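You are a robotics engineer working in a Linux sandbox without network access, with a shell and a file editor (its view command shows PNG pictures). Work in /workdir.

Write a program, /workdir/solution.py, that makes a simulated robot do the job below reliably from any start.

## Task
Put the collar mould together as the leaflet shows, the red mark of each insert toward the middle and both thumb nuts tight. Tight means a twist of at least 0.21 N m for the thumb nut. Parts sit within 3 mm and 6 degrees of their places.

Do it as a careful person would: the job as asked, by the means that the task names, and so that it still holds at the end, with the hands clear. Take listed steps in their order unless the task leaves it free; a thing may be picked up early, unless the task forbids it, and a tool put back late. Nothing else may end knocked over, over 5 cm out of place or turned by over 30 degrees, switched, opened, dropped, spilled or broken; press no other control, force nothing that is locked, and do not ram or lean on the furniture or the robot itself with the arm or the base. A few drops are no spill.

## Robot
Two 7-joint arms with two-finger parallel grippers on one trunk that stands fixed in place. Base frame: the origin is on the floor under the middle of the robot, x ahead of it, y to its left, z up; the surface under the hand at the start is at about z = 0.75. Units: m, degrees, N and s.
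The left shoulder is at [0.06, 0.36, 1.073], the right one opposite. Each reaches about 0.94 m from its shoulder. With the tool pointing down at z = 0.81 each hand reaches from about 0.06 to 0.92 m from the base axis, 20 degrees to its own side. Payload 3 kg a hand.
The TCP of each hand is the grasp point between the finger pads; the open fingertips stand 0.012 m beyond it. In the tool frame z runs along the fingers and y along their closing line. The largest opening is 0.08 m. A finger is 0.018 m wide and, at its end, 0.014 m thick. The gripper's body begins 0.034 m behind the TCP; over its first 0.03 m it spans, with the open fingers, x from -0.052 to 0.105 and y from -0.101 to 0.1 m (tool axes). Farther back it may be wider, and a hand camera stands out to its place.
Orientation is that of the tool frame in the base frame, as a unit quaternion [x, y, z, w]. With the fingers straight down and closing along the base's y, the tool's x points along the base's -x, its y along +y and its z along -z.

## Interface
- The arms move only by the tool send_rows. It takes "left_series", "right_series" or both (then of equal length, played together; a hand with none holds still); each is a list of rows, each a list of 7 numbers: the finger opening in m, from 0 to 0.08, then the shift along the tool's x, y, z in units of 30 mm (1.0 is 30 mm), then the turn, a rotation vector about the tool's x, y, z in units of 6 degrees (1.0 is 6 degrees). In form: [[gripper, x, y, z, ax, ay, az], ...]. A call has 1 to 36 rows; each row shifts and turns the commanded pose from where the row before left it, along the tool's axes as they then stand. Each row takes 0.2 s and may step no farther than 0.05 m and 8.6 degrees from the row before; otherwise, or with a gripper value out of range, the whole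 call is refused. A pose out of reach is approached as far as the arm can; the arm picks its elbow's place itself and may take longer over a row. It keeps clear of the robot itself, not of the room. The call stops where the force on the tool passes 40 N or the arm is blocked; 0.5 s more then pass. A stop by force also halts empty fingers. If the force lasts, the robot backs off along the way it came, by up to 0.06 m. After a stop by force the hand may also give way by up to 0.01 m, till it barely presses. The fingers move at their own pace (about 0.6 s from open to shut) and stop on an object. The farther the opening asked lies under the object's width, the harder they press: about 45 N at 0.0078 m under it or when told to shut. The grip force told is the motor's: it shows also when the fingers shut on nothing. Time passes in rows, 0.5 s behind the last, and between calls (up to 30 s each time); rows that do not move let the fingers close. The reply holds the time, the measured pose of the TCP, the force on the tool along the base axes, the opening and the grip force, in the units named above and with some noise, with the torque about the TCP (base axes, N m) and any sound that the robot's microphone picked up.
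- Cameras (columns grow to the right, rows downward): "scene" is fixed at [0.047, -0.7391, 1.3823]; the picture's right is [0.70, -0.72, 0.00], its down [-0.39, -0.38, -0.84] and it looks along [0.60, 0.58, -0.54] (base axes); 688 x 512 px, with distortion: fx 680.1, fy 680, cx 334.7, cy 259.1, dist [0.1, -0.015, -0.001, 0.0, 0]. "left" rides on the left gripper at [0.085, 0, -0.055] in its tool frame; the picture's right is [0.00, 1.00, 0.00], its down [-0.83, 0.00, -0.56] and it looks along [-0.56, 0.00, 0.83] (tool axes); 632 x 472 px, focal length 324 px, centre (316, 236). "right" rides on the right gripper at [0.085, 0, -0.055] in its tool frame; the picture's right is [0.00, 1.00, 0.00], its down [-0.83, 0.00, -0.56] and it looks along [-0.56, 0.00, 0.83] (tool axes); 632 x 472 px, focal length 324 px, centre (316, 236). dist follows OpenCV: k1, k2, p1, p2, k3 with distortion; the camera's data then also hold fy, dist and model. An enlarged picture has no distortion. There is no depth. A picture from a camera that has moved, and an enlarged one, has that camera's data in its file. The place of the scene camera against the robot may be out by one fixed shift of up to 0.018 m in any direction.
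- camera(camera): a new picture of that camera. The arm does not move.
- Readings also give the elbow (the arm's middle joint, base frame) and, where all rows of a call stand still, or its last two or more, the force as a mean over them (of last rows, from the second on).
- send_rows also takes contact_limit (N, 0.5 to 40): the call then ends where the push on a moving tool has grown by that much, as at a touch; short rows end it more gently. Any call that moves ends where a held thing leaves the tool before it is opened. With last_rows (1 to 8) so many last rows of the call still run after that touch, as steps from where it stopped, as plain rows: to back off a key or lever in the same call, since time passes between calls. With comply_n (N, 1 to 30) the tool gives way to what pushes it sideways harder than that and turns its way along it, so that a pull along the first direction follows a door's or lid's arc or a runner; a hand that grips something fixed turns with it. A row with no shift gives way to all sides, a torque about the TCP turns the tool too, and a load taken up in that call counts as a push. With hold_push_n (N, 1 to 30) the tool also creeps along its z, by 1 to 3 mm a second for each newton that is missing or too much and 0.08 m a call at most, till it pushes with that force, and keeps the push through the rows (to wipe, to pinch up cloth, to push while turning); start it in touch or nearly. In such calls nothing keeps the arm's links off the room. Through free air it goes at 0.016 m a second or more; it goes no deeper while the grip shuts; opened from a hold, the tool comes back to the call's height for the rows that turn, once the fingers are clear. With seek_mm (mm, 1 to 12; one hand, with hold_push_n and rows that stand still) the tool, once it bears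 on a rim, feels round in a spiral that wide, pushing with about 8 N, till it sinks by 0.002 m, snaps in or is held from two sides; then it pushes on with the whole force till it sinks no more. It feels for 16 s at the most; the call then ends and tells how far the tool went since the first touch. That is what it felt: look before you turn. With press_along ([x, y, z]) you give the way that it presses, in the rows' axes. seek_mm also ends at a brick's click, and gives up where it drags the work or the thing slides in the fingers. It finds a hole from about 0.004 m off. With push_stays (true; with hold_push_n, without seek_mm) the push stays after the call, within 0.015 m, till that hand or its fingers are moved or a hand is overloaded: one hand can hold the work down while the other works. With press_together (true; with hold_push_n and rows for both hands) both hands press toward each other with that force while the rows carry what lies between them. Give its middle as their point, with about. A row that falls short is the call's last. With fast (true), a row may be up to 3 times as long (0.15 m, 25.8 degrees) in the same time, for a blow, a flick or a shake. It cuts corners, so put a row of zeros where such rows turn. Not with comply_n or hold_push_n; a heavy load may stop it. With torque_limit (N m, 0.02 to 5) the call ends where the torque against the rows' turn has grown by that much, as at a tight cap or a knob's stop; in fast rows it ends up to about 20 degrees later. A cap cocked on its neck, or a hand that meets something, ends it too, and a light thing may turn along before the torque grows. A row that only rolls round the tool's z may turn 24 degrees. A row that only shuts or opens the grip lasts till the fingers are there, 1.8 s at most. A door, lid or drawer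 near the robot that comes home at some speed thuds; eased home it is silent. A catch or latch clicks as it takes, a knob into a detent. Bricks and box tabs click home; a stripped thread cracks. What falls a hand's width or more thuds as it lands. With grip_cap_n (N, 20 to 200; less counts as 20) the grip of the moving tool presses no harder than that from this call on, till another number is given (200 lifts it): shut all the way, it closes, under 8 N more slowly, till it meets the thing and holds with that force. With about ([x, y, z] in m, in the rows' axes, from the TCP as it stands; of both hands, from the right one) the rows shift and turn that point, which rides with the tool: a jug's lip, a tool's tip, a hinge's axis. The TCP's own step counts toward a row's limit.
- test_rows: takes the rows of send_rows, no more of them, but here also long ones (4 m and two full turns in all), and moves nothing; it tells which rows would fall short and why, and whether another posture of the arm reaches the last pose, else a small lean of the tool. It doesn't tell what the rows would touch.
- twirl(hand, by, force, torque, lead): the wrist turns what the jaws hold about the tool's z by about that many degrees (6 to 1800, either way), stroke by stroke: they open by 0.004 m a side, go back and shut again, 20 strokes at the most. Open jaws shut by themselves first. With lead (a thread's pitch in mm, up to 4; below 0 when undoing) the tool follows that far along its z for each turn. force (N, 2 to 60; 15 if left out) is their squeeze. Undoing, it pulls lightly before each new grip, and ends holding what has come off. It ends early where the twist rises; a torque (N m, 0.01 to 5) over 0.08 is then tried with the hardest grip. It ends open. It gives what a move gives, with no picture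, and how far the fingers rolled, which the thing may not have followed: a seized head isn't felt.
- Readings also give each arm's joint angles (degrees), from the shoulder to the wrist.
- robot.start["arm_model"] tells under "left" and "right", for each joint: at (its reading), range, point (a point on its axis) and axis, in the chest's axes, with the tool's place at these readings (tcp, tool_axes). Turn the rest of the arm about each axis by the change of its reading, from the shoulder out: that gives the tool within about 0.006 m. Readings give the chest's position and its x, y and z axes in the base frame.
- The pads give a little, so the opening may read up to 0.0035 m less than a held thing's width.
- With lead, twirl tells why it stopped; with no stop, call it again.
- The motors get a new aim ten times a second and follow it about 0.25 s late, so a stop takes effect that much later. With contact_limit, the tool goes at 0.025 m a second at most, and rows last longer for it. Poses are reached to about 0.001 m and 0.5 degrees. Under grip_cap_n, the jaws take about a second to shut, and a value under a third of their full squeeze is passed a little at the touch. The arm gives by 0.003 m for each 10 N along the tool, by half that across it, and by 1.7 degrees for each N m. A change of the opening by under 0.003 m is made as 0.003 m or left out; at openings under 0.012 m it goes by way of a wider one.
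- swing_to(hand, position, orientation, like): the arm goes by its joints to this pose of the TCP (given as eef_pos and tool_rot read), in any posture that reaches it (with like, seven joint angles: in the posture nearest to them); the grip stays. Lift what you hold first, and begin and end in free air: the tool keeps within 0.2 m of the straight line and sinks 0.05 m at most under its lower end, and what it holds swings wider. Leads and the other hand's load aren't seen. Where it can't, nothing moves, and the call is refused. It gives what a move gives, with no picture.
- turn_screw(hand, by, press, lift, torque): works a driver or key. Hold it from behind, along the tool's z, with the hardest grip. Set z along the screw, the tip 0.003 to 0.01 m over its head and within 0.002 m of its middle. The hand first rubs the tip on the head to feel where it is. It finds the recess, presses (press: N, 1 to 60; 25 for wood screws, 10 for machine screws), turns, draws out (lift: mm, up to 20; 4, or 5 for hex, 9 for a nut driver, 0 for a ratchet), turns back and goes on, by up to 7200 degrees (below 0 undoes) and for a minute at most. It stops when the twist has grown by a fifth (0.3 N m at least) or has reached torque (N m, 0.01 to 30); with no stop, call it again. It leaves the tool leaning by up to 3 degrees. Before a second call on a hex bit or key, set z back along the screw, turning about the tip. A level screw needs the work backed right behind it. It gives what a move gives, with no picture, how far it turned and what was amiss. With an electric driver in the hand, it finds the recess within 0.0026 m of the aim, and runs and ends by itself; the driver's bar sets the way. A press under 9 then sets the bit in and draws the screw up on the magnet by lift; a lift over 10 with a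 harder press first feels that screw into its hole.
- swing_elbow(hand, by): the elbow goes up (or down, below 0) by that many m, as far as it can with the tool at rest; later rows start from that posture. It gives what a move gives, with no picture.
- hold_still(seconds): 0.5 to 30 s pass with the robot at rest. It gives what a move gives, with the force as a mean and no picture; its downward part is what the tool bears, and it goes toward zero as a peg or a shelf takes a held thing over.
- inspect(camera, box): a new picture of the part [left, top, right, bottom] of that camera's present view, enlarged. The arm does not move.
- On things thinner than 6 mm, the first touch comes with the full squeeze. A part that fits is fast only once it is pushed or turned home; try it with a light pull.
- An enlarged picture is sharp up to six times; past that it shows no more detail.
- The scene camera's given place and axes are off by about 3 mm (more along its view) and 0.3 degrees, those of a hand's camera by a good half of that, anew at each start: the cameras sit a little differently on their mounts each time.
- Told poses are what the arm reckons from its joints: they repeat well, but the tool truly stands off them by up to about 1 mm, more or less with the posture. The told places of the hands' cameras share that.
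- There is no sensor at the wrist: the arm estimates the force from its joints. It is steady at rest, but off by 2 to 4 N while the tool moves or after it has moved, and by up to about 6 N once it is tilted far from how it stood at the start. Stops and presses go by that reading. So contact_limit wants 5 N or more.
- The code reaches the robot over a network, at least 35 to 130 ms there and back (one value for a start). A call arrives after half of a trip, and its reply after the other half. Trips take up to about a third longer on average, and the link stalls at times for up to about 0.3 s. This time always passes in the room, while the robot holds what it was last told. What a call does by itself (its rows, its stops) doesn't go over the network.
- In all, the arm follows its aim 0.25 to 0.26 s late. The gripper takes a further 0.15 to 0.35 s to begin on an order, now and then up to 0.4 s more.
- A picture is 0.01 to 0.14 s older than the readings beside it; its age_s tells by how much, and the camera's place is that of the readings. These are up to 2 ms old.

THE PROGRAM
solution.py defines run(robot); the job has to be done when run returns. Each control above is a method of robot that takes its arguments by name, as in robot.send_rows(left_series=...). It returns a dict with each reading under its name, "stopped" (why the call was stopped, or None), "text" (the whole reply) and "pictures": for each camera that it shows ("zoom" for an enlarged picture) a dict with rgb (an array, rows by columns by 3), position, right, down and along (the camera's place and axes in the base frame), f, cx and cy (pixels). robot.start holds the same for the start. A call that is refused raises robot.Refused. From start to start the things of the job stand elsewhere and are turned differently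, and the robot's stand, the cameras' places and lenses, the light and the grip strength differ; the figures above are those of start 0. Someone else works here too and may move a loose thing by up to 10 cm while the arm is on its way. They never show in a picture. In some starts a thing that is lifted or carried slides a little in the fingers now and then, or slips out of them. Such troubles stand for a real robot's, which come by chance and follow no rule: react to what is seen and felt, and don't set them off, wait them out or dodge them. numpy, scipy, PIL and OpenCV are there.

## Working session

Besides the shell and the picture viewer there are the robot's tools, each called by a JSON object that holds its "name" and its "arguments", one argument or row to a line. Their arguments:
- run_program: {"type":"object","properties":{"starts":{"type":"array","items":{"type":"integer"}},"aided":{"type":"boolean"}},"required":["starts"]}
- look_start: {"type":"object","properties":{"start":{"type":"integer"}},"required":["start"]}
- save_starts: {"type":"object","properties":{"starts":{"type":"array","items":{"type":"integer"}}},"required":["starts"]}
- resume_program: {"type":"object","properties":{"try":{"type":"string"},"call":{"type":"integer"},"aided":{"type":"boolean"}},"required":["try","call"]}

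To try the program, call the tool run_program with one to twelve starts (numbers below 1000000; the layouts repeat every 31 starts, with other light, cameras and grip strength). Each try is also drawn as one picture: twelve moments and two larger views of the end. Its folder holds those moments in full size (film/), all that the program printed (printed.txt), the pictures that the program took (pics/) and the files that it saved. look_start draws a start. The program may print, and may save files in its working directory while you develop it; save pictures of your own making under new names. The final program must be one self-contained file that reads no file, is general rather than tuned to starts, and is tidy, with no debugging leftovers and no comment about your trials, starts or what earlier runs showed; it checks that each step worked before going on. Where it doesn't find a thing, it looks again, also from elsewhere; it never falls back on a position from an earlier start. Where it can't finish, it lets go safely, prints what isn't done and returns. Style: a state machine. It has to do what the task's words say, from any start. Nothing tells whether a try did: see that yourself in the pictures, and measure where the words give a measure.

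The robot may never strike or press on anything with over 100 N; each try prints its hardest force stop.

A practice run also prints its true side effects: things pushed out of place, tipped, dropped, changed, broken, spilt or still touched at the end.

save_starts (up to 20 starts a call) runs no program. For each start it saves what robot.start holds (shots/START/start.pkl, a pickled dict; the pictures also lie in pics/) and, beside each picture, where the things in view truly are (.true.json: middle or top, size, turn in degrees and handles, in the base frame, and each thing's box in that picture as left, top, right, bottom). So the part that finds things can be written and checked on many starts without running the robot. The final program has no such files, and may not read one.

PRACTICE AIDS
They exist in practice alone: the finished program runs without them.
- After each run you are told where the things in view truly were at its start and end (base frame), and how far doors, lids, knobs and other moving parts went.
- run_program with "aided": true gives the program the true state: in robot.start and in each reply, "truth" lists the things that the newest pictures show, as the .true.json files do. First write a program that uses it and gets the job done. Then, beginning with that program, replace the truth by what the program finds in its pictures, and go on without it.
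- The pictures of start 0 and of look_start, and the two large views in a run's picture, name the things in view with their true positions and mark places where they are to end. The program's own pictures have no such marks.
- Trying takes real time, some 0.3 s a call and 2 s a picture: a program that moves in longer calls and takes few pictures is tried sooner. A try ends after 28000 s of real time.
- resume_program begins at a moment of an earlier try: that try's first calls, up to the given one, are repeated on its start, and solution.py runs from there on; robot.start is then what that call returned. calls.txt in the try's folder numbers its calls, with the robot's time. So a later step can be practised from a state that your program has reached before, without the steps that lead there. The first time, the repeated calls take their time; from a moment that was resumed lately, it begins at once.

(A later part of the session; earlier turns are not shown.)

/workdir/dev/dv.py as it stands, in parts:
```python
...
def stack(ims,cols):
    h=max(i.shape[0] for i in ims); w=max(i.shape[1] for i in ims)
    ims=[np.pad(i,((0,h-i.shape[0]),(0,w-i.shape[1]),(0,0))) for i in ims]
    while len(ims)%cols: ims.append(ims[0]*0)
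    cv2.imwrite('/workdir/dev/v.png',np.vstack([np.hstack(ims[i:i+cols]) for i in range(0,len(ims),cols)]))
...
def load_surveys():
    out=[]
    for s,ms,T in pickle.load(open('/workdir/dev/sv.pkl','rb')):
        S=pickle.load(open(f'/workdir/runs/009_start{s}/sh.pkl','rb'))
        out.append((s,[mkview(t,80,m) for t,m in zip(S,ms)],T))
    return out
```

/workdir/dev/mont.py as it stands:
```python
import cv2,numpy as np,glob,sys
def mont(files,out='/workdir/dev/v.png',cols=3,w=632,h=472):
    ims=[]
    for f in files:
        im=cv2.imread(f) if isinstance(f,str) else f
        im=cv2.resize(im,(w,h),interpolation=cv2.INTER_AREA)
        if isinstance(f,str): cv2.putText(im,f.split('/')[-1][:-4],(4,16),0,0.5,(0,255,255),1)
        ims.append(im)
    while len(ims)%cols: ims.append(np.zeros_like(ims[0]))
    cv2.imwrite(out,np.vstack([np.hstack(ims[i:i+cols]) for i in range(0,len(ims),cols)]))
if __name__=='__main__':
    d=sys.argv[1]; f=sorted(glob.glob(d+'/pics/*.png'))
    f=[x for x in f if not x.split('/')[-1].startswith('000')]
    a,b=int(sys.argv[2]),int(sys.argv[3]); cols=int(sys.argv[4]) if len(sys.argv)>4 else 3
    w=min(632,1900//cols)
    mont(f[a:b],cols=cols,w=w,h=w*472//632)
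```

```bash
cd /workdir; cat dev/dv.py; cat dev/lib1.py; cat dev/e5.py; cat dev/plot.py dev/truth.py
```

```text
import glob,pickle,json,sys,os
src=''.join(open(f).read() for f in sorted(glob.glob('/workdir/src/[a-z]_*.py')))
exec(compile(src,'sol','exec'))
from mont import mont
def mkview(t,opening=80.,mount=None):
    return View(t[1],frame(t[2]*1000-TABLE_ORIGIN,t[3]),opening,mount)
def startview(s,side):
    r=pickle.load(open(f'/workdir/shots/{s}/start.pkl','rb'))
    return View(r['pictures'][side],frame(np.array(r[side+'_eef_pos'])*1000-TABLE_ORIGIN,Rotation.from_quat(r[side+'_tool_rot']).as_matrix()),r[side+'_opening']*1000)
def rect(v,pose,xr,yr,s=10,gain=1.5,g=5):
    xs=np.arange(xr[0],xr[1],1/s); ys=np.arange(yr[1],yr[0],-1/s)
    X=np.stack(np.broadcast_arrays(xs[None,:],ys[:,None],0.),-1)
    im=np.clip(sample(v.rgb,v.project(apply(pose,X)))*gain,0,255).astype(np.uint8)[:,:,::-1].copy()
    for x in np.arange(np.ceil(xr[0]/g)*g,xr[1],g):
        u=int(round((x-xr[0])*s))
        if x%max(2*g,10 if s<10 else 0)==0: cv2.putText(im,'%d'%x,(u-8,12),0,.4,(0,255,255))
        for y in np.arange(np.ceil(yr[0]/g)*g,yr[1],g):
            w=int(round((yr[1]-y)*s)); cv2.circle(im,(u,w),1,(0,255,255),-1)
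            if u<g*s and y%(2*g)==0: cv2.putText(im,'%d'%y,(2,w+4),0,.4,(0,255,255))
    return im
def overlay(v,items,k=1,gain=1.4,covered=True):
    im=cv2.resize(np.clip(v.rgb*gain,0,255).astype(np.uint8)[:,:,::-1],None,fx=k,fy=k,interpolation=cv2.INTER_CUBIC)
    for shape,pose in items:
        for u in v.edges(shape,pose,covered)[1]:
            cv2.circle(im,tuple(np.round(((u+.5)*k-.5)*16).astype(int)),14,(0,255,0),-1,cv2.LINE_AA,4)
    return im
def stack(ims,cols):
    h=max(i.shape[0] for i in ims); w=max(i.shape[1] for i in ims)
    ims=[np.pad(i,((0,h-i.shape[0]),(0,w-i.shape[1]),(0,0))) for i in ims]
    while len(ims)%cols: ims.append(ims[0]*0)
    cv2.imwrite('/workdir/dev/v.png',np.vstack([np.hstack(ims[i:i+cols]) for i in range(0,len(ims),cols)]))
from scipy.optimize import least_squares
def refine(make,par,data,iters=4,window=.9,fixed=(),sig=3.):
    """data: list of (views,pose,leeway,axes,covered,args); jointly adjusts the shape's numbers and the poses"""
    par=dict(par); keys=[k for k in par if k not in fixed]; poses=[d[1] for d in data]; p0=dict(par)
    for it in range(iters):
        H=np.eye(len(keys))/sig**2; b=np.array([p0[k]-par[k] for k in keys])/sig**2; fr=[]
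        for n,(views,start,lee,axes,cov,args) in enumerate(data):
            sh=make(par,*args); poses[n],q=fit(views,sh,poses[n],lee,1.2,axes,cov); pose=poses[n]; fr.append(q)
            alts=[make({**par,k:par[k]+.01},*args) for k in keys]
            Js=[];Ks=[];os_=[];ws=[]
            for v in views:
                eye=apply(inverse(pose),v.eye)
                def allpts(s):
                    t=Shape(); t.points,t.tangents,t.sunken,t.stems=s.points,s.tangents,s.sunken,s.stems; return t.seen_from(eye)
                P,T=allpts(sh); sunk=np.r_[sh.sunken,np.zeros(len(P)-len(sh.sunken),bool)]
                vis=sunk|~sh.hides(P,eye,-.4); W=apply(pose,P); px=v.project(W); vis&=v.inside(px)
                if cov: vis&=~v.cover.hides(W,v.eye,1.)
                if vis.sum()<6: continue
                W=W[vis]; px=px[vis]; nr=unit(v.project(W+.2*T[vis]@pose[:3,:3].T)-px)[:,::-1]*[-1,1]
                size=v.pixel_size(W.mean(0)); win=max(1.5,window/size); o,c=v.nearest_edges(px,nr,win)
                sl=np.stack([((v.project(W+.1*a)-px)*nr).sum(1)*10 for a in np.eye(3)],1)
                Js.append(np.hstack([sl@axes,np.radians(np.cross(W-pose[:3,3],sl))@axes]))
                K=[]
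                for a in alts:
                    Q=allpts(a)[0]
                    K.append(((v.project(apply(pose,Q[vis]))-px)*nr).sum(1)*100 if len(Q)==len(P) else np.zeros(len(px)))
                Ks.append(np.stack(K,1)); os_.append(o); ws.append(c/(1+(o/(.5*win))**2)**2/(4*max(1,.4/size)**2))
            if not Js: continue
            J=np.vstack(Js);K=np.vstack(Ks);o=np.concatenate(os_);w=np.concatenate(ws)
            lee=np.array(lee,float)+1e-6; A=J.T@(J*w[:,None])+np.diag(1/lee**2); B=J.T@(K*w[:,None])
            ch=np.r_[axes.T@(pose[:3,3]-start[:3,3]),axes.T@turn_vector(pose[:3,:3]@start[:3,:3].T)]
            H+=K.T@(K*w[:,None])-B.T@np.linalg.solve(A,B); b+=K.T@(w*o)-B.T@np.linalg.solve(A,J.T@(w*o)-ch/lee**2)
        d=np.linalg.solve(H,b)
        for k,x in zip(keys,d): par[k]+=float(np.clip(x,-.7,.7))
        print({k:round(x,2) for k,x in par.items()},'found %.2f min %.2f'%(np.mean(fr),np.min(fr)))
    return par,poses
np.set_printoptions(precision=2,suppress=True,linewidth=200)
def side_of(t): return t[1].get('camera') or None
def tpose(t):
    return at(t['centre'][0]*1000,t['centre'][1]*1000,round(t['foot_top_z'][0]*1000-750),t['yaw'])
_M={}
def mount_of(s,side):
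    if (s,side) not in _M: _M[s,side]=find_mount([startview(s,side)])
    return _M[s,side]
def best_side(t,s):
    """which hand took this stored picture"""
    v=mkview(t); return v
KIND={'mould base':'base','cavity insert':'insert','core pin':'core pin','guide pin':'guide pin','cover plate':'plate','sprue bush':'bush','thumb nut':'nut','pin block':'block','leaflet':'leaflet'}
def tp(t): return tpose(t)@at(0,-96,0) if t['name']=='leaflet' else tpose(t)
def load_surveys():
    out=[]
    for s,ms,T in pickle.load(open('/workdir/dev/sv.pkl','rb')):
        S=pickle.load(open(f'/workdir/runs/009_start{s}/sh.pkl','rb'))
        out.append((s,[mkview(t,80,m) for t,m in zip(S,ms)],T))
    return out
import numpy as np, cv2, pickle
from scipy.spatial.transform import Rotation as Rot
DOWN=np.diag([-1.,1,-1])
def Rz(d): return Rot.from_euler('z',d,degrees=True).as_matrix()
def Ry(d): return Rot.from_euler('y',d,degrees=True).as_matrix()
def ori(yaw,pitch=0): return Rz(yaw)@Ry(-pitch)@DOWN
def wrap(a): return (a+180)%360-180
SH=[]
Z=np.array([0,0,1.])
class A:
    def __init__(s,robot,side):
        s.r=robot; s.side=side; s.g=0.08; s.upd(robot.start); s.sync(); s.yaw=0
    def sync(s): s.cp,s.cR=s.p.copy(),s.R.copy()
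    def upd(s,r):
        s.last=r; s.p=np.array(r[s.side+'_eef_pos']); s.R=Rot.from_quat(r[s.side+'_tool_rot']).as_matrix()
    def rows(s,p,R,step=0.03,ang=7):
        p=np.array(p,float); rv=Rot.from_matrix(s.cR.T@R).as_rotvec()
        n=int(max(1,np.ceil(np.linalg.norm(p-s.cp)/step),np.ceil(np.degrees(np.linalg.norm(rv))/ang)))
        out=[]; Rc=s.cR.copy()
        for i in range(n):
            d=Rc.T@(p-s.cp)/n
            out.append([s.g]+list(d/0.03)+list(np.degrees(rv)/n/6))
            Rc=Rc@Rot.from_rotvec(rv/n).as_matrix()
        return [[float(x) for x in r] for r in out]
    def send(s,rows,**kw):
        for i in range(0,len(rows),36):
            r=s.r.send_rows(**{s.side+'_series':rows[i:i+36]},**kw); s.upd(r)
            if r['stopped']: print('STOP',r['stopped']); break
        s.extra(r)
        return r
    def extra(s,r):
        for k in r:
            if not k.startswith(('left_','right_','chest','left joints','right joints')) and k not in('stopped','text','time','truth','pictures'): print('   >>',k,r[k])
    def move(s,p,R=None,step=0.03,ang=7,tag='',**kw):
        R=s.cR if R is None else R; p=np.array(p,float)
        r=s.send(s.rows(p,R,step,ang),**kw); s.cp,s.cR=p,R
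        print(s.side,tag,'z %.1f err'%((s.p[2]-.75)*1e3),np.round((s.p-p)*1e3,1),np.round(np.degrees(Rot.from_matrix(s.R@R.T).as_rotvec()),1),'F',r[s.side+'_ft_force'],'o',r[s.side+'_opening'],'t',r['time'])
        if r['stopped'] or (np.linalg.norm(s.p-p)>0.0015 and np.linalg.norm(r[s.side+'_ft_force'])<4): s.sync()
        return r
    def go(s,p,yaw,pitch=0,**kw):
        while abs(yaw-s.yaw)>150:
            s.yaw+=np.sign(yaw-s.yaw)*100; s.move(s.cp,ori(s.yaw,pitch))
        s.yaw=yaw; return s.move(p,ori(yaw,pitch),**kw)
    def grip(s,g,n=1,**kw):
        s.g=g; r=s.send([[g,0,0,0,0,0,0]]*n,**kw); print('grip',r[s.side+'_opening'],r[s.side+'_grasp_force'],r[s.side+'_ft_force']); return r
    def pic(s,tag=''):
        r=s.r.camera(camera=s.side); p=r['pictures'][s.side]; SH.append((tag,p,s.p.copy(),s.R.copy(),r.get('truth'))); s.truth=r.get('truth'); return p
    def campose(s):
        ax=s.R@np.array([[0,1,0],[-.8262,0,-.5633],[-.5633,0,.8262]]).T
        return s.p+s.R@[.085,0,-.055],ax
    def zoom(s,pt,rad,tag=''):
        c,ax=s.campose(); q=ax.T@(np.array(pt)-c); u,v=np.array([316,236])+323.7*q[:2]/q[2]; h=max(323.7*rad/q[2],39.4)
        b=[u-h*632/472,v-h,u+h*632/472,v+h]
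        b=[int(max(0,b[0])),int(max(0,b[1])),int(min(632,b[2])),int(min(472,b[3]))]
        r=s.r.inspect(camera=s.side,box=b); p=r['pictures']['zoom']; SH.append((tag,p,s.p.copy(),s.R.copy(),r.get('truth'))); s.truth=r.get('truth'); return p
def W(xy,z): return np.array([xy[0],xy[1],0.75+z/1000])
def run(robot):
    try: run2(robot)
    finally: pickle.dump(SH,open('sh.pkl','wb'))
def run2(robot):
    T=robot.start['truth']
    get=lambda n:[t for t in T if t['name']==n]
    L=A(robot,'left'); Rr=A(robot,'right')
    def base():
        r=robot.camera(camera='scene'); b=[t for t in r['truth'] if t['name']=='mould base'][0]
        print('TRUTH',[(t['name'],t['centre'],t['yaw'],t['tilt']) for t in r['truth'] if np.hypot(t['centre'][0]-b['centre'][0],t['centre'][1]-b['centre'][1])<.11])
        y=(b['yaw']+90)%180-90
        return np.array(b['centre']),y,Rz(y)[:,0]
    def pick(a,c,yaw,z,op,tag):
        a.g=op; a.go(W(c,110),yaw); a.go(W(c,z+35),yaw); a.zoom(W(c,z-10),0.035,tag+' before')
        a.go(W(c,z),yaw,step=0.01); a.zoom(a.p,0.035,tag+' around'); a.grip(0.0); a.go(W(c,110),yaw); a.zoom(a.p+a.R@[0,0,.01],0.035,tag+' held')
    def place(a,c,yaw,zh,zs,op,tag):
        a.go(W(c,110),yaw); a.go(W(c,zh),yaw); a.pic(tag+' hover'); a.zoom(a.p+a.R@[0,0,.025],0.04,tag+' hover')
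        a.go(W(c,zs-3),yaw,step=0.003,contact_limit=8,tag='down')
        if a.p[2]>W(c,zs+3)[2]:
            print('seek'); r=a.send([[a.g,0,0,0,0,0,0]]*5,hold_push_n=10,seek_mm=3); print(a.p,r[a.side+'_ft_force']); a.sync()
        a.zoom(a.p+a.R@[0,0,.015],0.04,tag+' down')
        if op: a.grip(op); a.go(W(c,110),yaw)
    Rr.go([0.45,-0.45,0.95],0)
    for t,sg in zip(get('cavity insert'),(1,-1)):
        b,by,e=base()
        yaw=wrap(t['yaw']); yaw2=wrap(by+(180 if sg>0 else 0)); print('yaws',yaw,yaw2)
        if abs(yaw2)>90: yaw,yaw2=wrap(yaw+180),wrap(yaw2+180)
        if yaw>90: yaw-=360
        if yaw<-215: yaw+=180; yaw2-=180
        pick(L,t['centre'],yaw,28,0.06,'insert')
        place(L,b+e*sg*0.037,yaw2,62,44,0.056,'insert')
    L.go([0.45,0.35,0.95],0)
    for t,sg in zip(get('core pin'),(1,-1)):
        b,by,e=base()
        pick(Rr,t['centre'],t['yaw'],45,0.022,'core')
        place(Rr,b+e*sg*0.037,by,87,57,0.02,'core')
    for t,sg in zip(get('guide pin'),(1,-1)):
        b,by,e=base()
        pick(Rr,t['centre'],0,36,0.026,'guide')
        place(Rr,b+e*sg*0.0745,by,70,52,0.022,'guide')
    Rr.go([0.45,-0.45,0.95],0)
    b,by,e=base(); t=get('cover plate')[0]
    pick(L,t['centre'],t['yaw'],14,0.075,'plate')
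    place(L,b,by,90,56,0.07,'plate')
    L.go([0.45,0.35,0.95],0)
    b,by,e=base(); t=get('sprue bush')[0]
    pick(Rr,t['centre'],0,25,0.04,'bush')
    place(Rr,b,by,84,68,0.034,'bush')
    for t,sg in zip(get('thumb nut'),(1,-1)):
        b,by,e=base()
        pick(Rr,t['centre'],0,19,0.046,'nut')
        place(Rr,b+e*sg*0.0995,by,94,85,None,'nut')
        for k in range(5):
            r=robot.twirl(hand='right',by=1800,force=15,torque=0.3,lead=1.25); Rr.upd(r); Rr.sync(); print(r['text'] if k==0 else (Rr.p,r['stopped'],r['time'])); Rr.extra(r)
            Rr.zoom(Rr.p,0.04,'twirled')
            if r['stopped']: break
        Rr.g=0.046; Rr.move(Rr.p+[0,0,.06]); Rr.go(Rr.p,0)
    Rr.go(W(b-[.05,0,0],180),0); Rr.pic('end')
    base()
import cv2,numpy as np,pickle,sys
from truth import truth
S=420
def px(x,y): return (int((.65-y)*S),int((1.15-x)*S))
def box(im,c,sz,yaw,col,th=1):
    a=np.radians(yaw); e=np.array([np.cos(a),np.sin(a)]); n=np.array([-e[1],e[0]])
    P=[np.array(c[:2])+e*sz[0]/2*i+n*sz[1]/2*j for i,j in((1,1),(1,-1),(-1,-1),(-1,1))]
    cv2.polylines(im,[np.array([px(*p) for p in P])],True,col,th)
def draw(T,s,tb=None):
    im=np.full((int(.9*S),int(1.3*S),3),255,np.uint8)
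    for sy in(.36,-.36):
        cv2.circle(im,px(.06,sy),int(.78*S),(180,220,180),1)
    for t in T:
        n=t['name']; c=t['centre']
        col={'mould base':(0,0,0),'cavity insert':(0,150,220),'core pin':(200,0,200),'guide pin':(0,0,0),'cover plate':(130,130,130),'sprue bush':(0,0,255),'thumb nut':(0,180,0),'pin block':(255,0,0),'leaflet':(200,200,0)}.get(n,(0,0,200))
        if t['size'][0]<.06: cv2.circle(im,px(*c[:2]),int(max(2,t['size'][0]/2*S)),col,-1)
        else: box(im,c,t['size'],t['yaw'],col,2 if n=='mould base' else 1)
    if tb is not None:
        cv2.line(im,px(tb[0],tb[1]),px(tb[0],-.65),(0,0,160)); cv2.line(im,px(tb[0],tb[1]),px(tb[0]+.524,tb[1]),(0,0,160))
    cv2.putText(im,str(s),(4,18),0,.6,(0,0,0),2); cv2.rectangle(im,(0,0),im.shape[1::-1],(0,0,0))
    return im
if __name__=='__main__':
    tb=pickle.load(open('table.pkl','rb'))
    L=list(map(int,sys.argv[1:])); ims=[draw(truth(s),s,(tb[s][0]-.524,tb[s][1])) for s in L]
    while len(ims)%4: ims.append(ims[0]*0)
    cv2.imwrite('v.png',np.vstack([np.hstack(ims[i:i+4]) for i in range(0,len(ims),4)]))
import json,numpy as np
def truth(s):
    th={}
    for c in ['scene','left','right']:
        for t in json.load(open(f'/workdir/shots/{s}/pics/000_{c}.true.json'))['things']:
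            th[(t['name'],tuple(t['centre']))]=t
    return list(th.values())
```

```bash
cd /workdir/dev; cat e6.py e7.py t6.py | head -150; python plot.py 0 1 2 3 4 5 6 7 8 9 10 11; cp v.png v1.png; python plot.py 12 13 14 15 16 17 18 19 20 21 22 23; cp v.png v2.png; python plot.py 24 25 26 27 28 29 30; cp v.png v3.png
```

```text
def proj(p,X):
    d=X-p['position']; z=d@p['along']; z=np.where(z>0.01,z,np.nan)
    return np.nan_to_num(np.stack([p['cx']+p['f']*(d@p['right'])/z-.5,p['cy']+p['f']*(d@p['down'])/z-.5],-1),nan=-99)
def table(P):
    xs=np.arange(0.1,1.4,.002); ys=np.arange(-.6,.35,.002)
    X=np.stack(np.broadcast_arrays(xs[:,None],ys[None,:],.75),-1); prof=[]
    for c in ('left','right'):
        p=P[c]; uv=proj(p,X).astype(np.float32)
        g=cv2.remap(np.log(p['rgb'][...,1].astype(np.float32)+8),uv[...,0],uv[...,1],cv2.INTER_LINEAR,borderValue=np.nan)
        prof.append(np.clip(g[6:]-g[:-6],-.5,.5))
    d=np.concatenate(prof,1); m=np.nansum(d,1)/(np.isfinite(d).sum(1)+100); x=xs[3:-3]
    return x[np.argmax(m[:-262]-m[262:])]
def run(robot):
    L=A(robot,'left'); Rr=A(robot,'right')
    xf=table(robot.start['pictures']); print('front',xf)
    def both(pl,pr,R):
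        a,b=L.rows(pl,R,.048,8),Rr.rows(pr,R,.048,8); n=max(len(a),len(b)); z=[[.08,0,0,0,0,0,0]]
        r=robot.send_rows(left_series=a+z*(n-len(a)),right_series=b+z*(n-len(b)))
        for h,p in((L,pl),(Rr,pr)):
            h.upd(r); h.cp,h.cR=np.array(p),R; print(np.round((h.p-p)*1e3,1),r[h.side+'_elbow'],r['stopped'],r['time']); h.pic('survey')
    x=min(xf+.16,.72)
    both([x,.24,1.07],[x,-.16,1.07],ori(0,-8))
    both([x-.02,.04,1.07],[x-.02,-.38,1.07],ori(0,-8))
    pickle.dump(SH,open('sh.pkl','wb'))
def run(robot):
    a=A(robot,'right')
    def st(tag,r):
        a.upd(r); y=np.degrees(np.arctan2(-a.R[1,0],-a.R[0,0]))
        print(tag,'t',r['time'],'z %.1f yaw %.1f'%(a.p[2]*1e3-750,y),'T',r['right_torque'][2],'o',r['right_opening'],(r['stopped'] or '')[:20],end=' ')
    def roll(g,d,step=24):
        n=int(np.ceil(abs(d)/step)); return [[g,0,0,0,0,0,d/n/6]]*n
    def S(tag,rows,**k):
        r=robot.send_rows(right_series=rows,**k); st(tag,r); return r
    def nut():
        r=robot.camera(camera='right'); print('   NUT',[(t['yaw']) for t in r['truth'] if t['name'] in('thumb nut','mould base') and t['centre'][2]>.78])
    S('shut',[[0,0,0,0,0,0,0]],grip_cap_n=200); print()
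    def undo():
        robot.send_rows(right_series=roll(0,-60)+[[.037,0,0,0,0,0,0]]+roll(.037,-60)+[[0,0,0,0,0,0,0]])
    undo(); S('fast',roll(0,120)); nut()
    undo(); S('mid',roll(0,120,8)); nut()
    robot.send_rows(right_series=[[.037,0,0,0,0,0,0],[.037,0,0,2.8/30,0,0,0],[0,0,0,0,0,0,0]])
    undo(); S('deep fast',roll(0,120)); nut()
    undo(); S('deep mid',roll(0,120,8)); nut()
    for k in range(3):
        robot.send_rows(right_series=[[.037,0,0,0,0,0,0]]+roll(.037,-47)+[[0,0,0,0,0,0,0]]); S('again',roll(0,40,4)); nut()
    for tq in (.25,.3,.35):
        r=robot.twirl(hand='right',by=40,force=45,torque=tq); st('twirl %.2f'%tq,r); print(r['fingers rolled'],r['strokes']); nut()
from dv import *
from truth import truth
S5=pickle.load(open('../runs/005_start26/sh.pkl','rb'))
S8=pickle.load(open('../runs/008_start0/sh.pkl','rb'))
def V5(i): return mkview(S5[i],80,mount_of(26,'left' if i<=21 else 'right'))
OP={'insert':(60,43.7),'core':(22,7.8),'guide':(26,10.7),'plate':(75,55.9),'bush':(40,22.6),'nut':(46,30),'twirled':(47,47),'end':(47,47)}
def V8(i):
    tag=S8[i][0].split(); o=OP[tag[0]][0 if tag[-1] in('before','around') else 1]
    return mkview(S8[i],o,mount_of(0,'left' if tag[0] in('insert','plate') else 'right'))
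def near(s,name,v):
    c=[t for t in truth(s) if t['name']==name]; 
    return tpose(min(c,key=lambda t:np.linalg.norm(v.project(apply(tpose(t),[0,0,10]))-v.size/2)))
def surveys():
    for s in range(31,43):
        S=pickle.load(open(f'../runs/009_start{s}/sh.pkl','rb'))
        ml=find_mount([mkview(S[0]),mkview(S[2])]); mr=find_mount([mkview(S[1]),mkview(S[3])])
        T={}
        for t in S:
            for x in t[4] or []: T[x['name'],tuple(x['centre'])]=x
        yield s,[mkview(t,80,m) for t,m in zip(S,(ml,mr,ml,mr))],list(T.values())
if __name__=='__main__':
    SV=list(surveys()); pickle.dump([(s,[v.mount for v in vs],T) for s,vs,T in SV],open('sv.pkl','wb'))
    def base(p):
        s=Shape().loop(rectangle(p['L'],p['W'],p['c']),p['z'],step=3.07).prism(rectangle(240,96,6),0,p['z'])
        for k in(-1,1):
            s.loop(hexagon(p['af'],k*p['px']),p['z'],step=2.03).circle(p['gd'],p['z'],k*p['gx'])
            s.stem(p['sd'],p['z'],p['sz'],k*p['sx']).circle(p['sd'],p['sz'],k*p['sx']).stem(p['td'],42.2,69.4,k*p['sx'])
        s.loop(rectangle(p['rl'],p['rw']),p['rz'],step=2).prism(rectangle(p['rl'],p['rw']),p['z'],p['rz'])
        for k in(-1,1): s.line((-9,k*p['st']/2,p['rz']),(9,k*p['st']/2,p['rz']),1.5)
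        return s
    par=dict(L=240,W=96,c=6,z=30,af=46,px=36.8,gd=13,gx=74,sd=18,sz=42,sx=98.5,td=8,rl=20,rw=16,rz=42,st=5)
    data=[]
    B=tpose([t for t in truth(26) if t['name']=='mould base'][0])
    lee=[2,2,.5,.1,.1,1]
    for g in (range(0,5),range(5,10),range(10,15)):
        vs=[V5(i) for i in g]; P,q=fit(vs,base(par),B,lee,4); print(P[:3,3]-B[:3,3],yaw_of(P)-yaw_of(B),q); data.append((vs,P,lee,np.eye(3),True,()))
    for s,vs,T in SV:
        B=tpose([t for t in T if t['name']=='mould base'][0]); P,q=fit(vs,base(par),B,lee,4); print(s,P[:3,3]-B[:3,3],yaw_of(P)-yaw_of(B),q)
    par,poses=refine(base,par,data,5)
    stack([overlay(V5(i),[(base(par),poses[i//5])]) for i in (1,2,3,6,7,8)],3)
```

View /workdir/dev/v1.png

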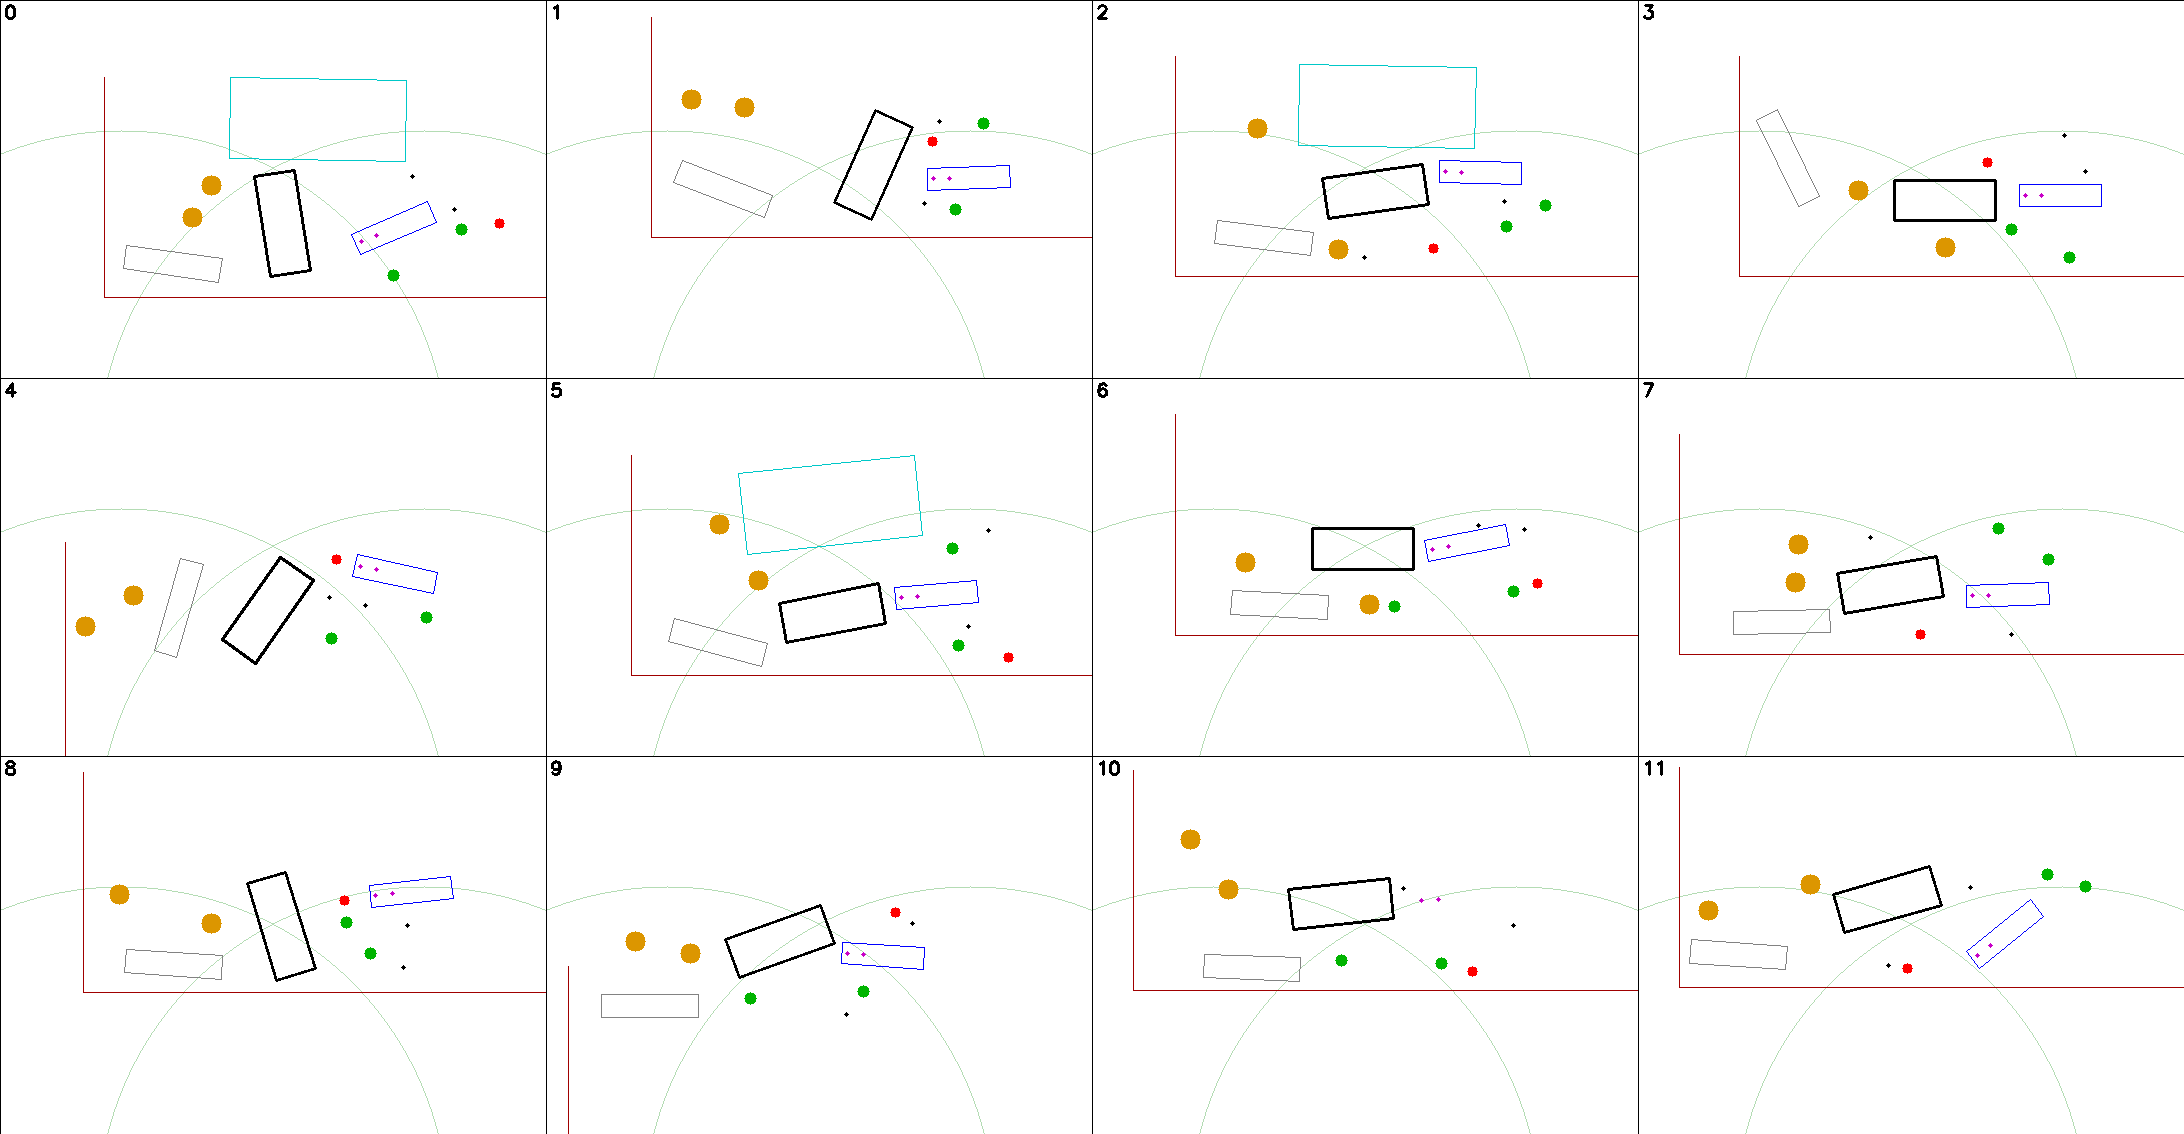

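View /workdir/dev/v2.png

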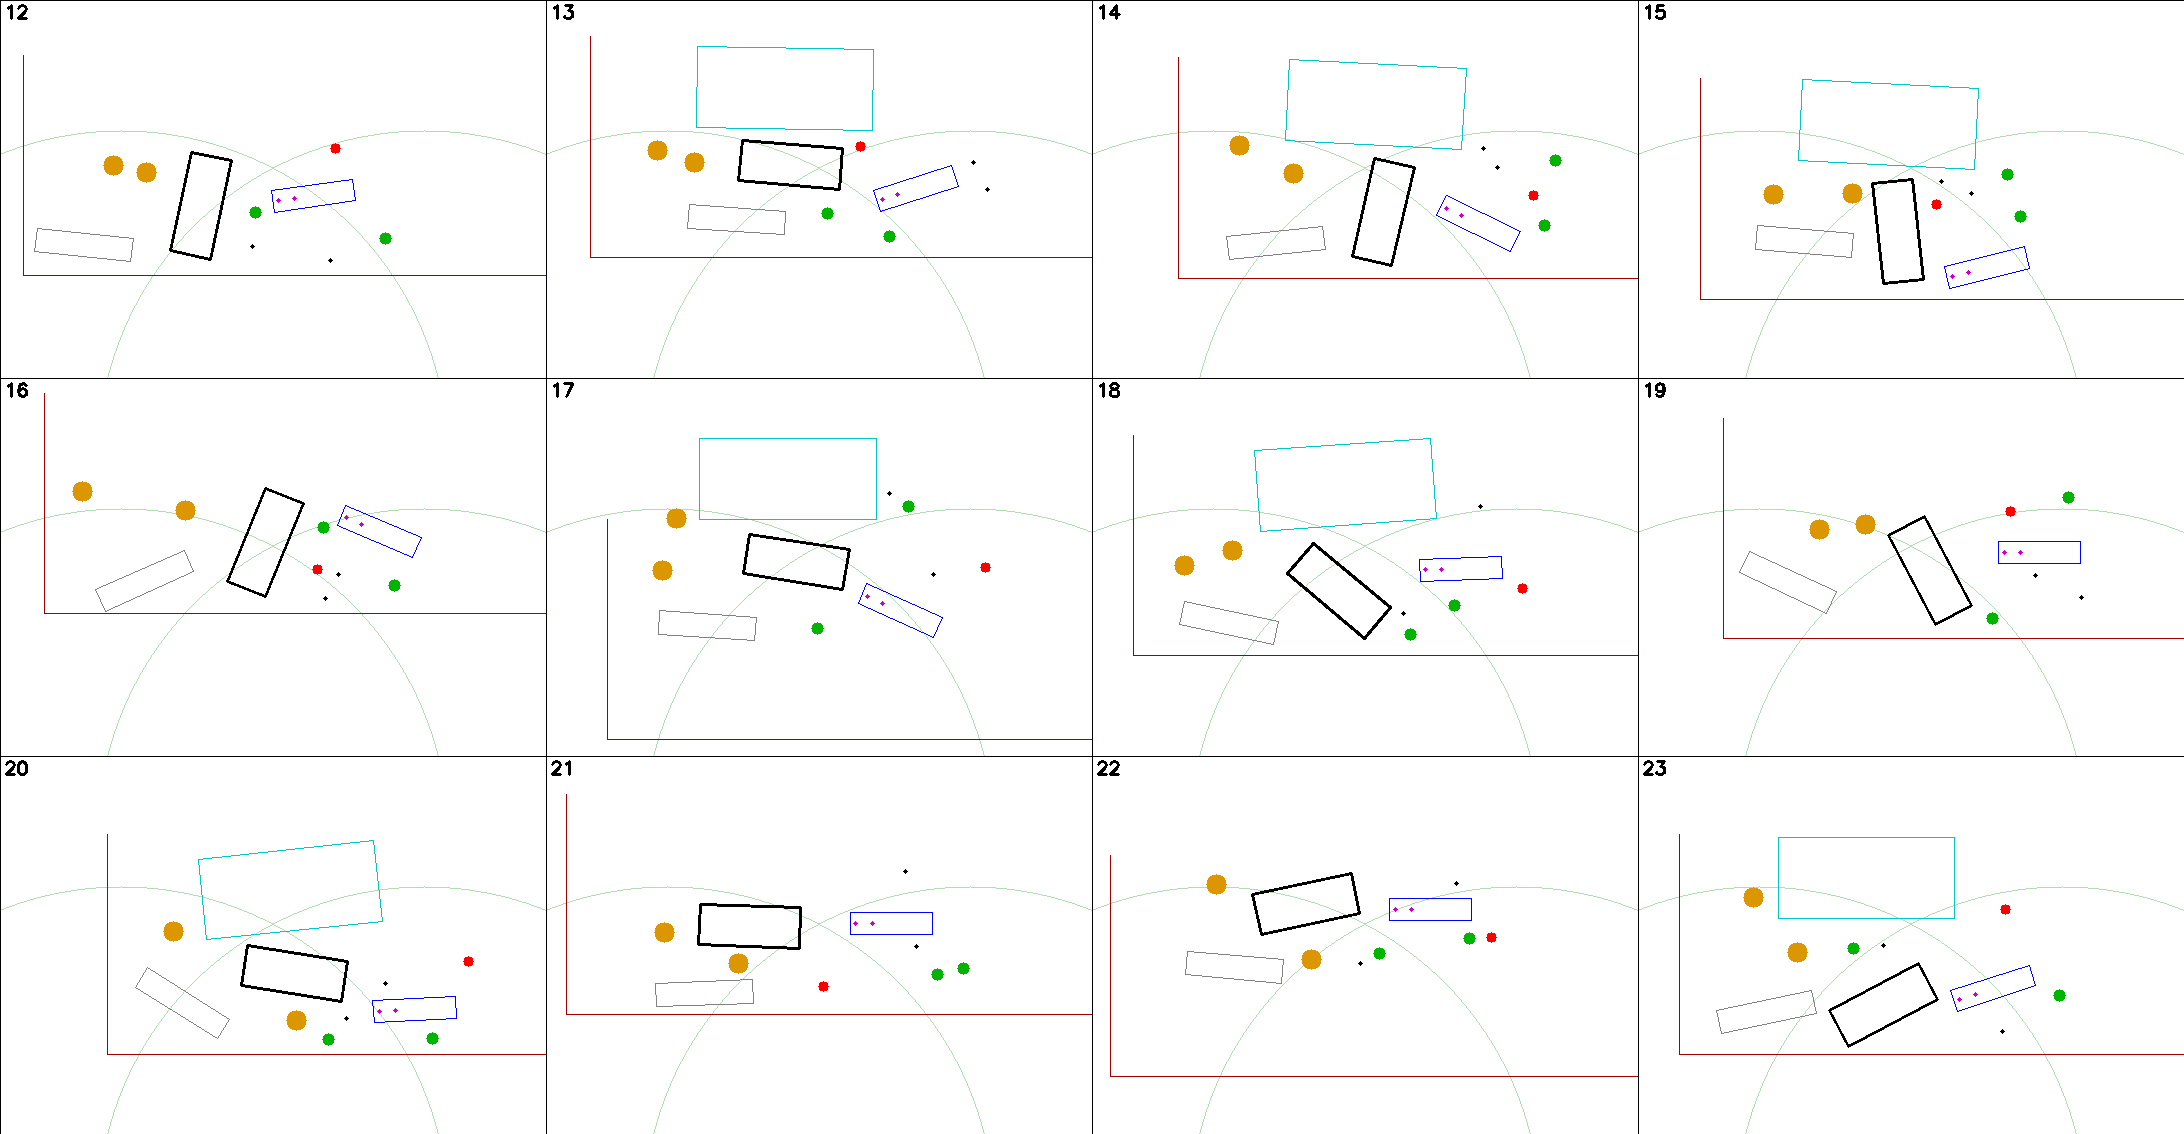

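View /workdir/dev/v3.png

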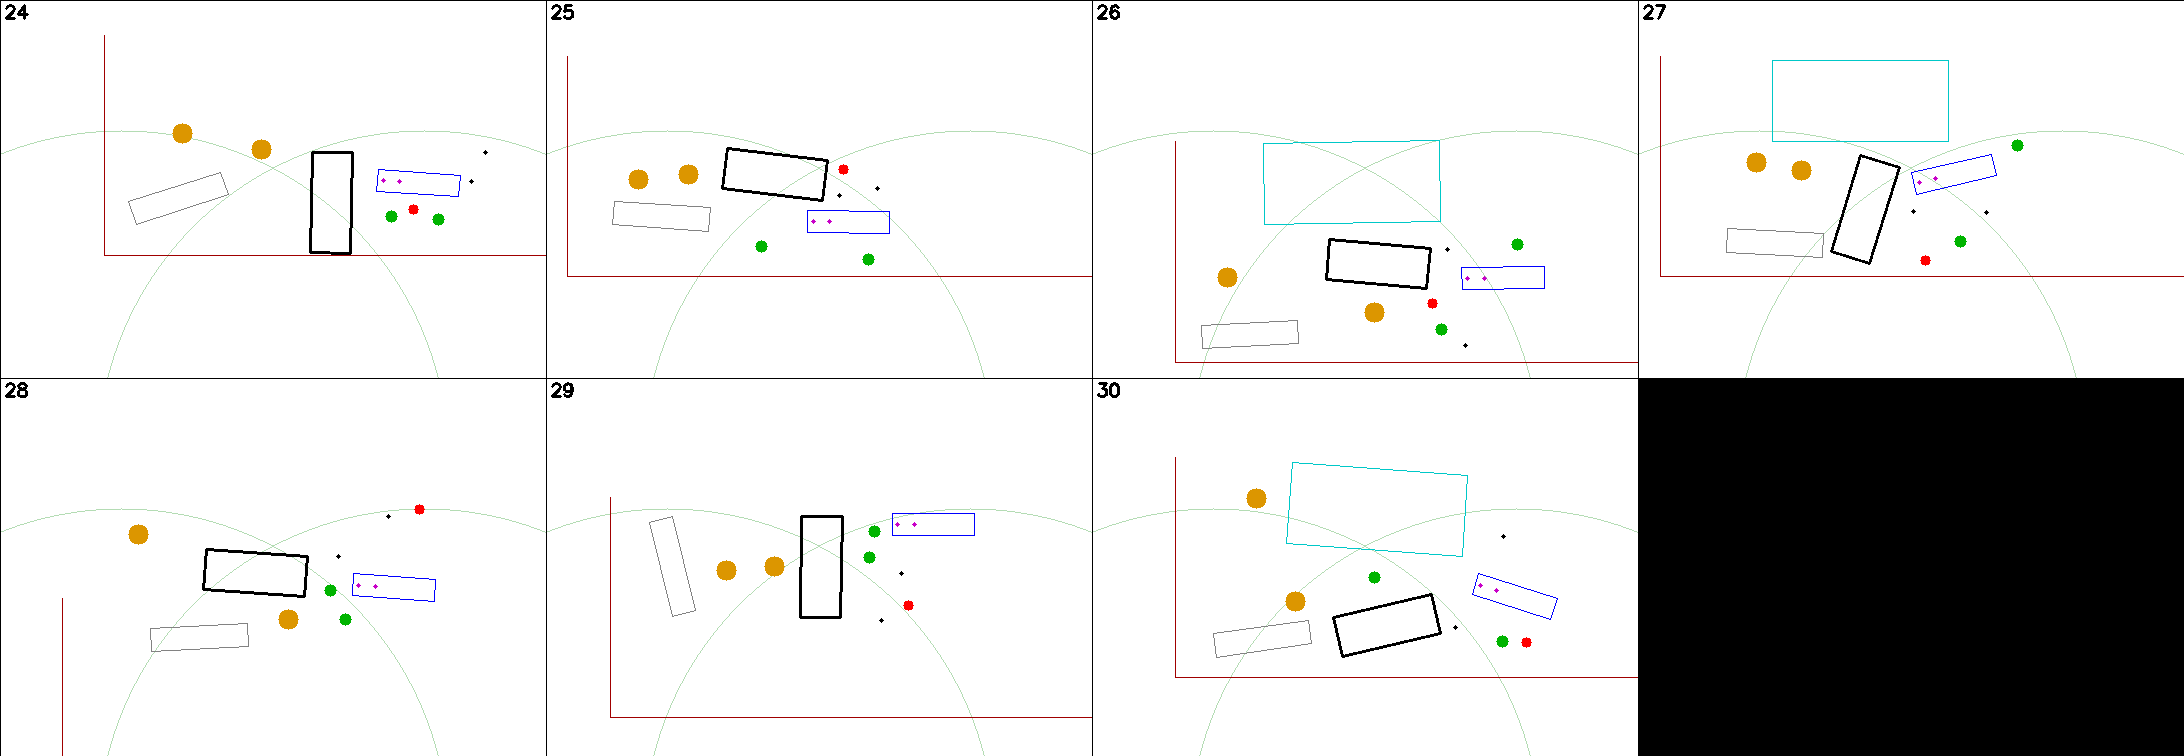

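```bash
cd /workdir/dev; cat > t10.py <<'E'
from dv import *
SV=load_surveys()
ims=[]
for s,vs,T in SV[:1]+SV[5:6]+SV[10:11]:
    for v in vs: ims.append(v.rgb.astype(np.uint8)[:,:,::-1])
ims=[cv2.resize(i,None,fx=.8,fy=.8,interpolation=cv2.INTER_AREA) for i in ims]
stack(ims,4)
for s,vs,T in SV: print(s,[v.tool[:3,3].round() for v in vs[:2]],sorted((t['name'][:7]) for t in T))
E
python t10.py
```

```text
31 [array([598., 239., 320.]), array([ 599., -160.,  320.])] ['cavity ', 'cavity ', 'core pi', 'core pi', 'cover p', 'guide p', 'guide p', 'leaflet', 'mould b', 'pin blo', 'sprue b', 'thumb n', 'thumb n']
32 [array([720., 240., 320.]), array([ 720., -160.,  320.])] ['cavity ', 'cavity ', 'core pi', 'core pi', 'cover p', 'guide p', 'guide p', 'leaflet', 'mould b', 'pin blo', 'sprue b', 'thumb n', 'thumb n']
33 [array([432., 240., 320.]), array([ 432., -160.,  319.])] ['cavity ', 'cavity ', 'core pi', 'core pi', 'cover p', 'guide p', 'guide p', 'mould b', 'sprue b', 'thumb n', 'thumb n']
34 [array([652., 239., 320.]), array([ 652., -160.,  320.])] ['cavity ', 'cavity ', 'core pi', 'core pi', 'cover p', 'guide p', 'guide p', 'leaflet', 'mould b', 'pin blo', 'sprue b', 'thumb n', 'thumb n']
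35 [array([392., 240., 320.]), array([ 392., -160.,  320.])] ['cavity ', 'cavity ', 'core pi', 'core pi', 'cover p', 'guide p', 'guide p', 'mould b', 'pin blo', 'sprue b', 'thumb n', 'thumb n']
36 [array([598., 239., 320.]), array([ 598., -160.,  320.])] ['cavity ', 'cavity ', 'core pi', 'core pi', 'cover p', 'guide p', 'guide p', 'leaflet', 'mould b', 'pin blo', 'sprue b', 'thumb n', 'thumb n']
37 [array([699., 240., 320.]), array([ 700., -160.,  320.])] ['cavity ', 'cavity ', 'core pi', 'core pi', 'cover p', 'guide p', 'guide p', 'leaflet', 'mould b', 'pin blo', 'sprue b', 'thumb n', 'thumb n']
38 [array([647., 239., 321.]), array([ 648., -161.,  320.])] ['cavity ', 'cavity ', 'core pi', 'core pi', 'cover p', 'guide p', 'guide p', 'leaflet', 'mould b', 'pin blo', 'sprue b', 'thumb n', 'thumb n']
39 [array([719., 240., 320.]), array([ 720., -159.,  320.])] ['cavity ', 'cavity ', 'core pi', 'core pi', 'cover p', 'guide p', 'guide p', 'leaflet', 'mould b', 'pin blo', 'sprue b', 'thumb n', 'thumb n']
40 [array([652., 240., 321.]), array([ 652., -160.,  320.])] ['cavity ', 'cavity ', 'core pi', 'core pi', 'cover p', 'guide p', 'guide p', 'leaflet', 'mould b', 'pin blo', 'sprue b', 'thumb n', 'thumb n']
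41 [array([720., 240., 320.]), array([ 720., -161.,  320.])] ['cavity ', 'cavity ', 'core pi', 'core pi', 'cover p', 'guide p', 'guide p', 'leaflet', 'mould b', 'pin blo', 'sprue b', 'thumb n', 'thumb n']
42 [array([720., 240., 320.]), array([ 720., -160.,  319.])] ['cavity ', 'cavity ', 'core pi', 'core pi', 'cover p', 'guide p', 'guide p', 'leaflet', 'mould b', 'pin blo', 'sprue b', 'thumb n', 'thumb n']
```

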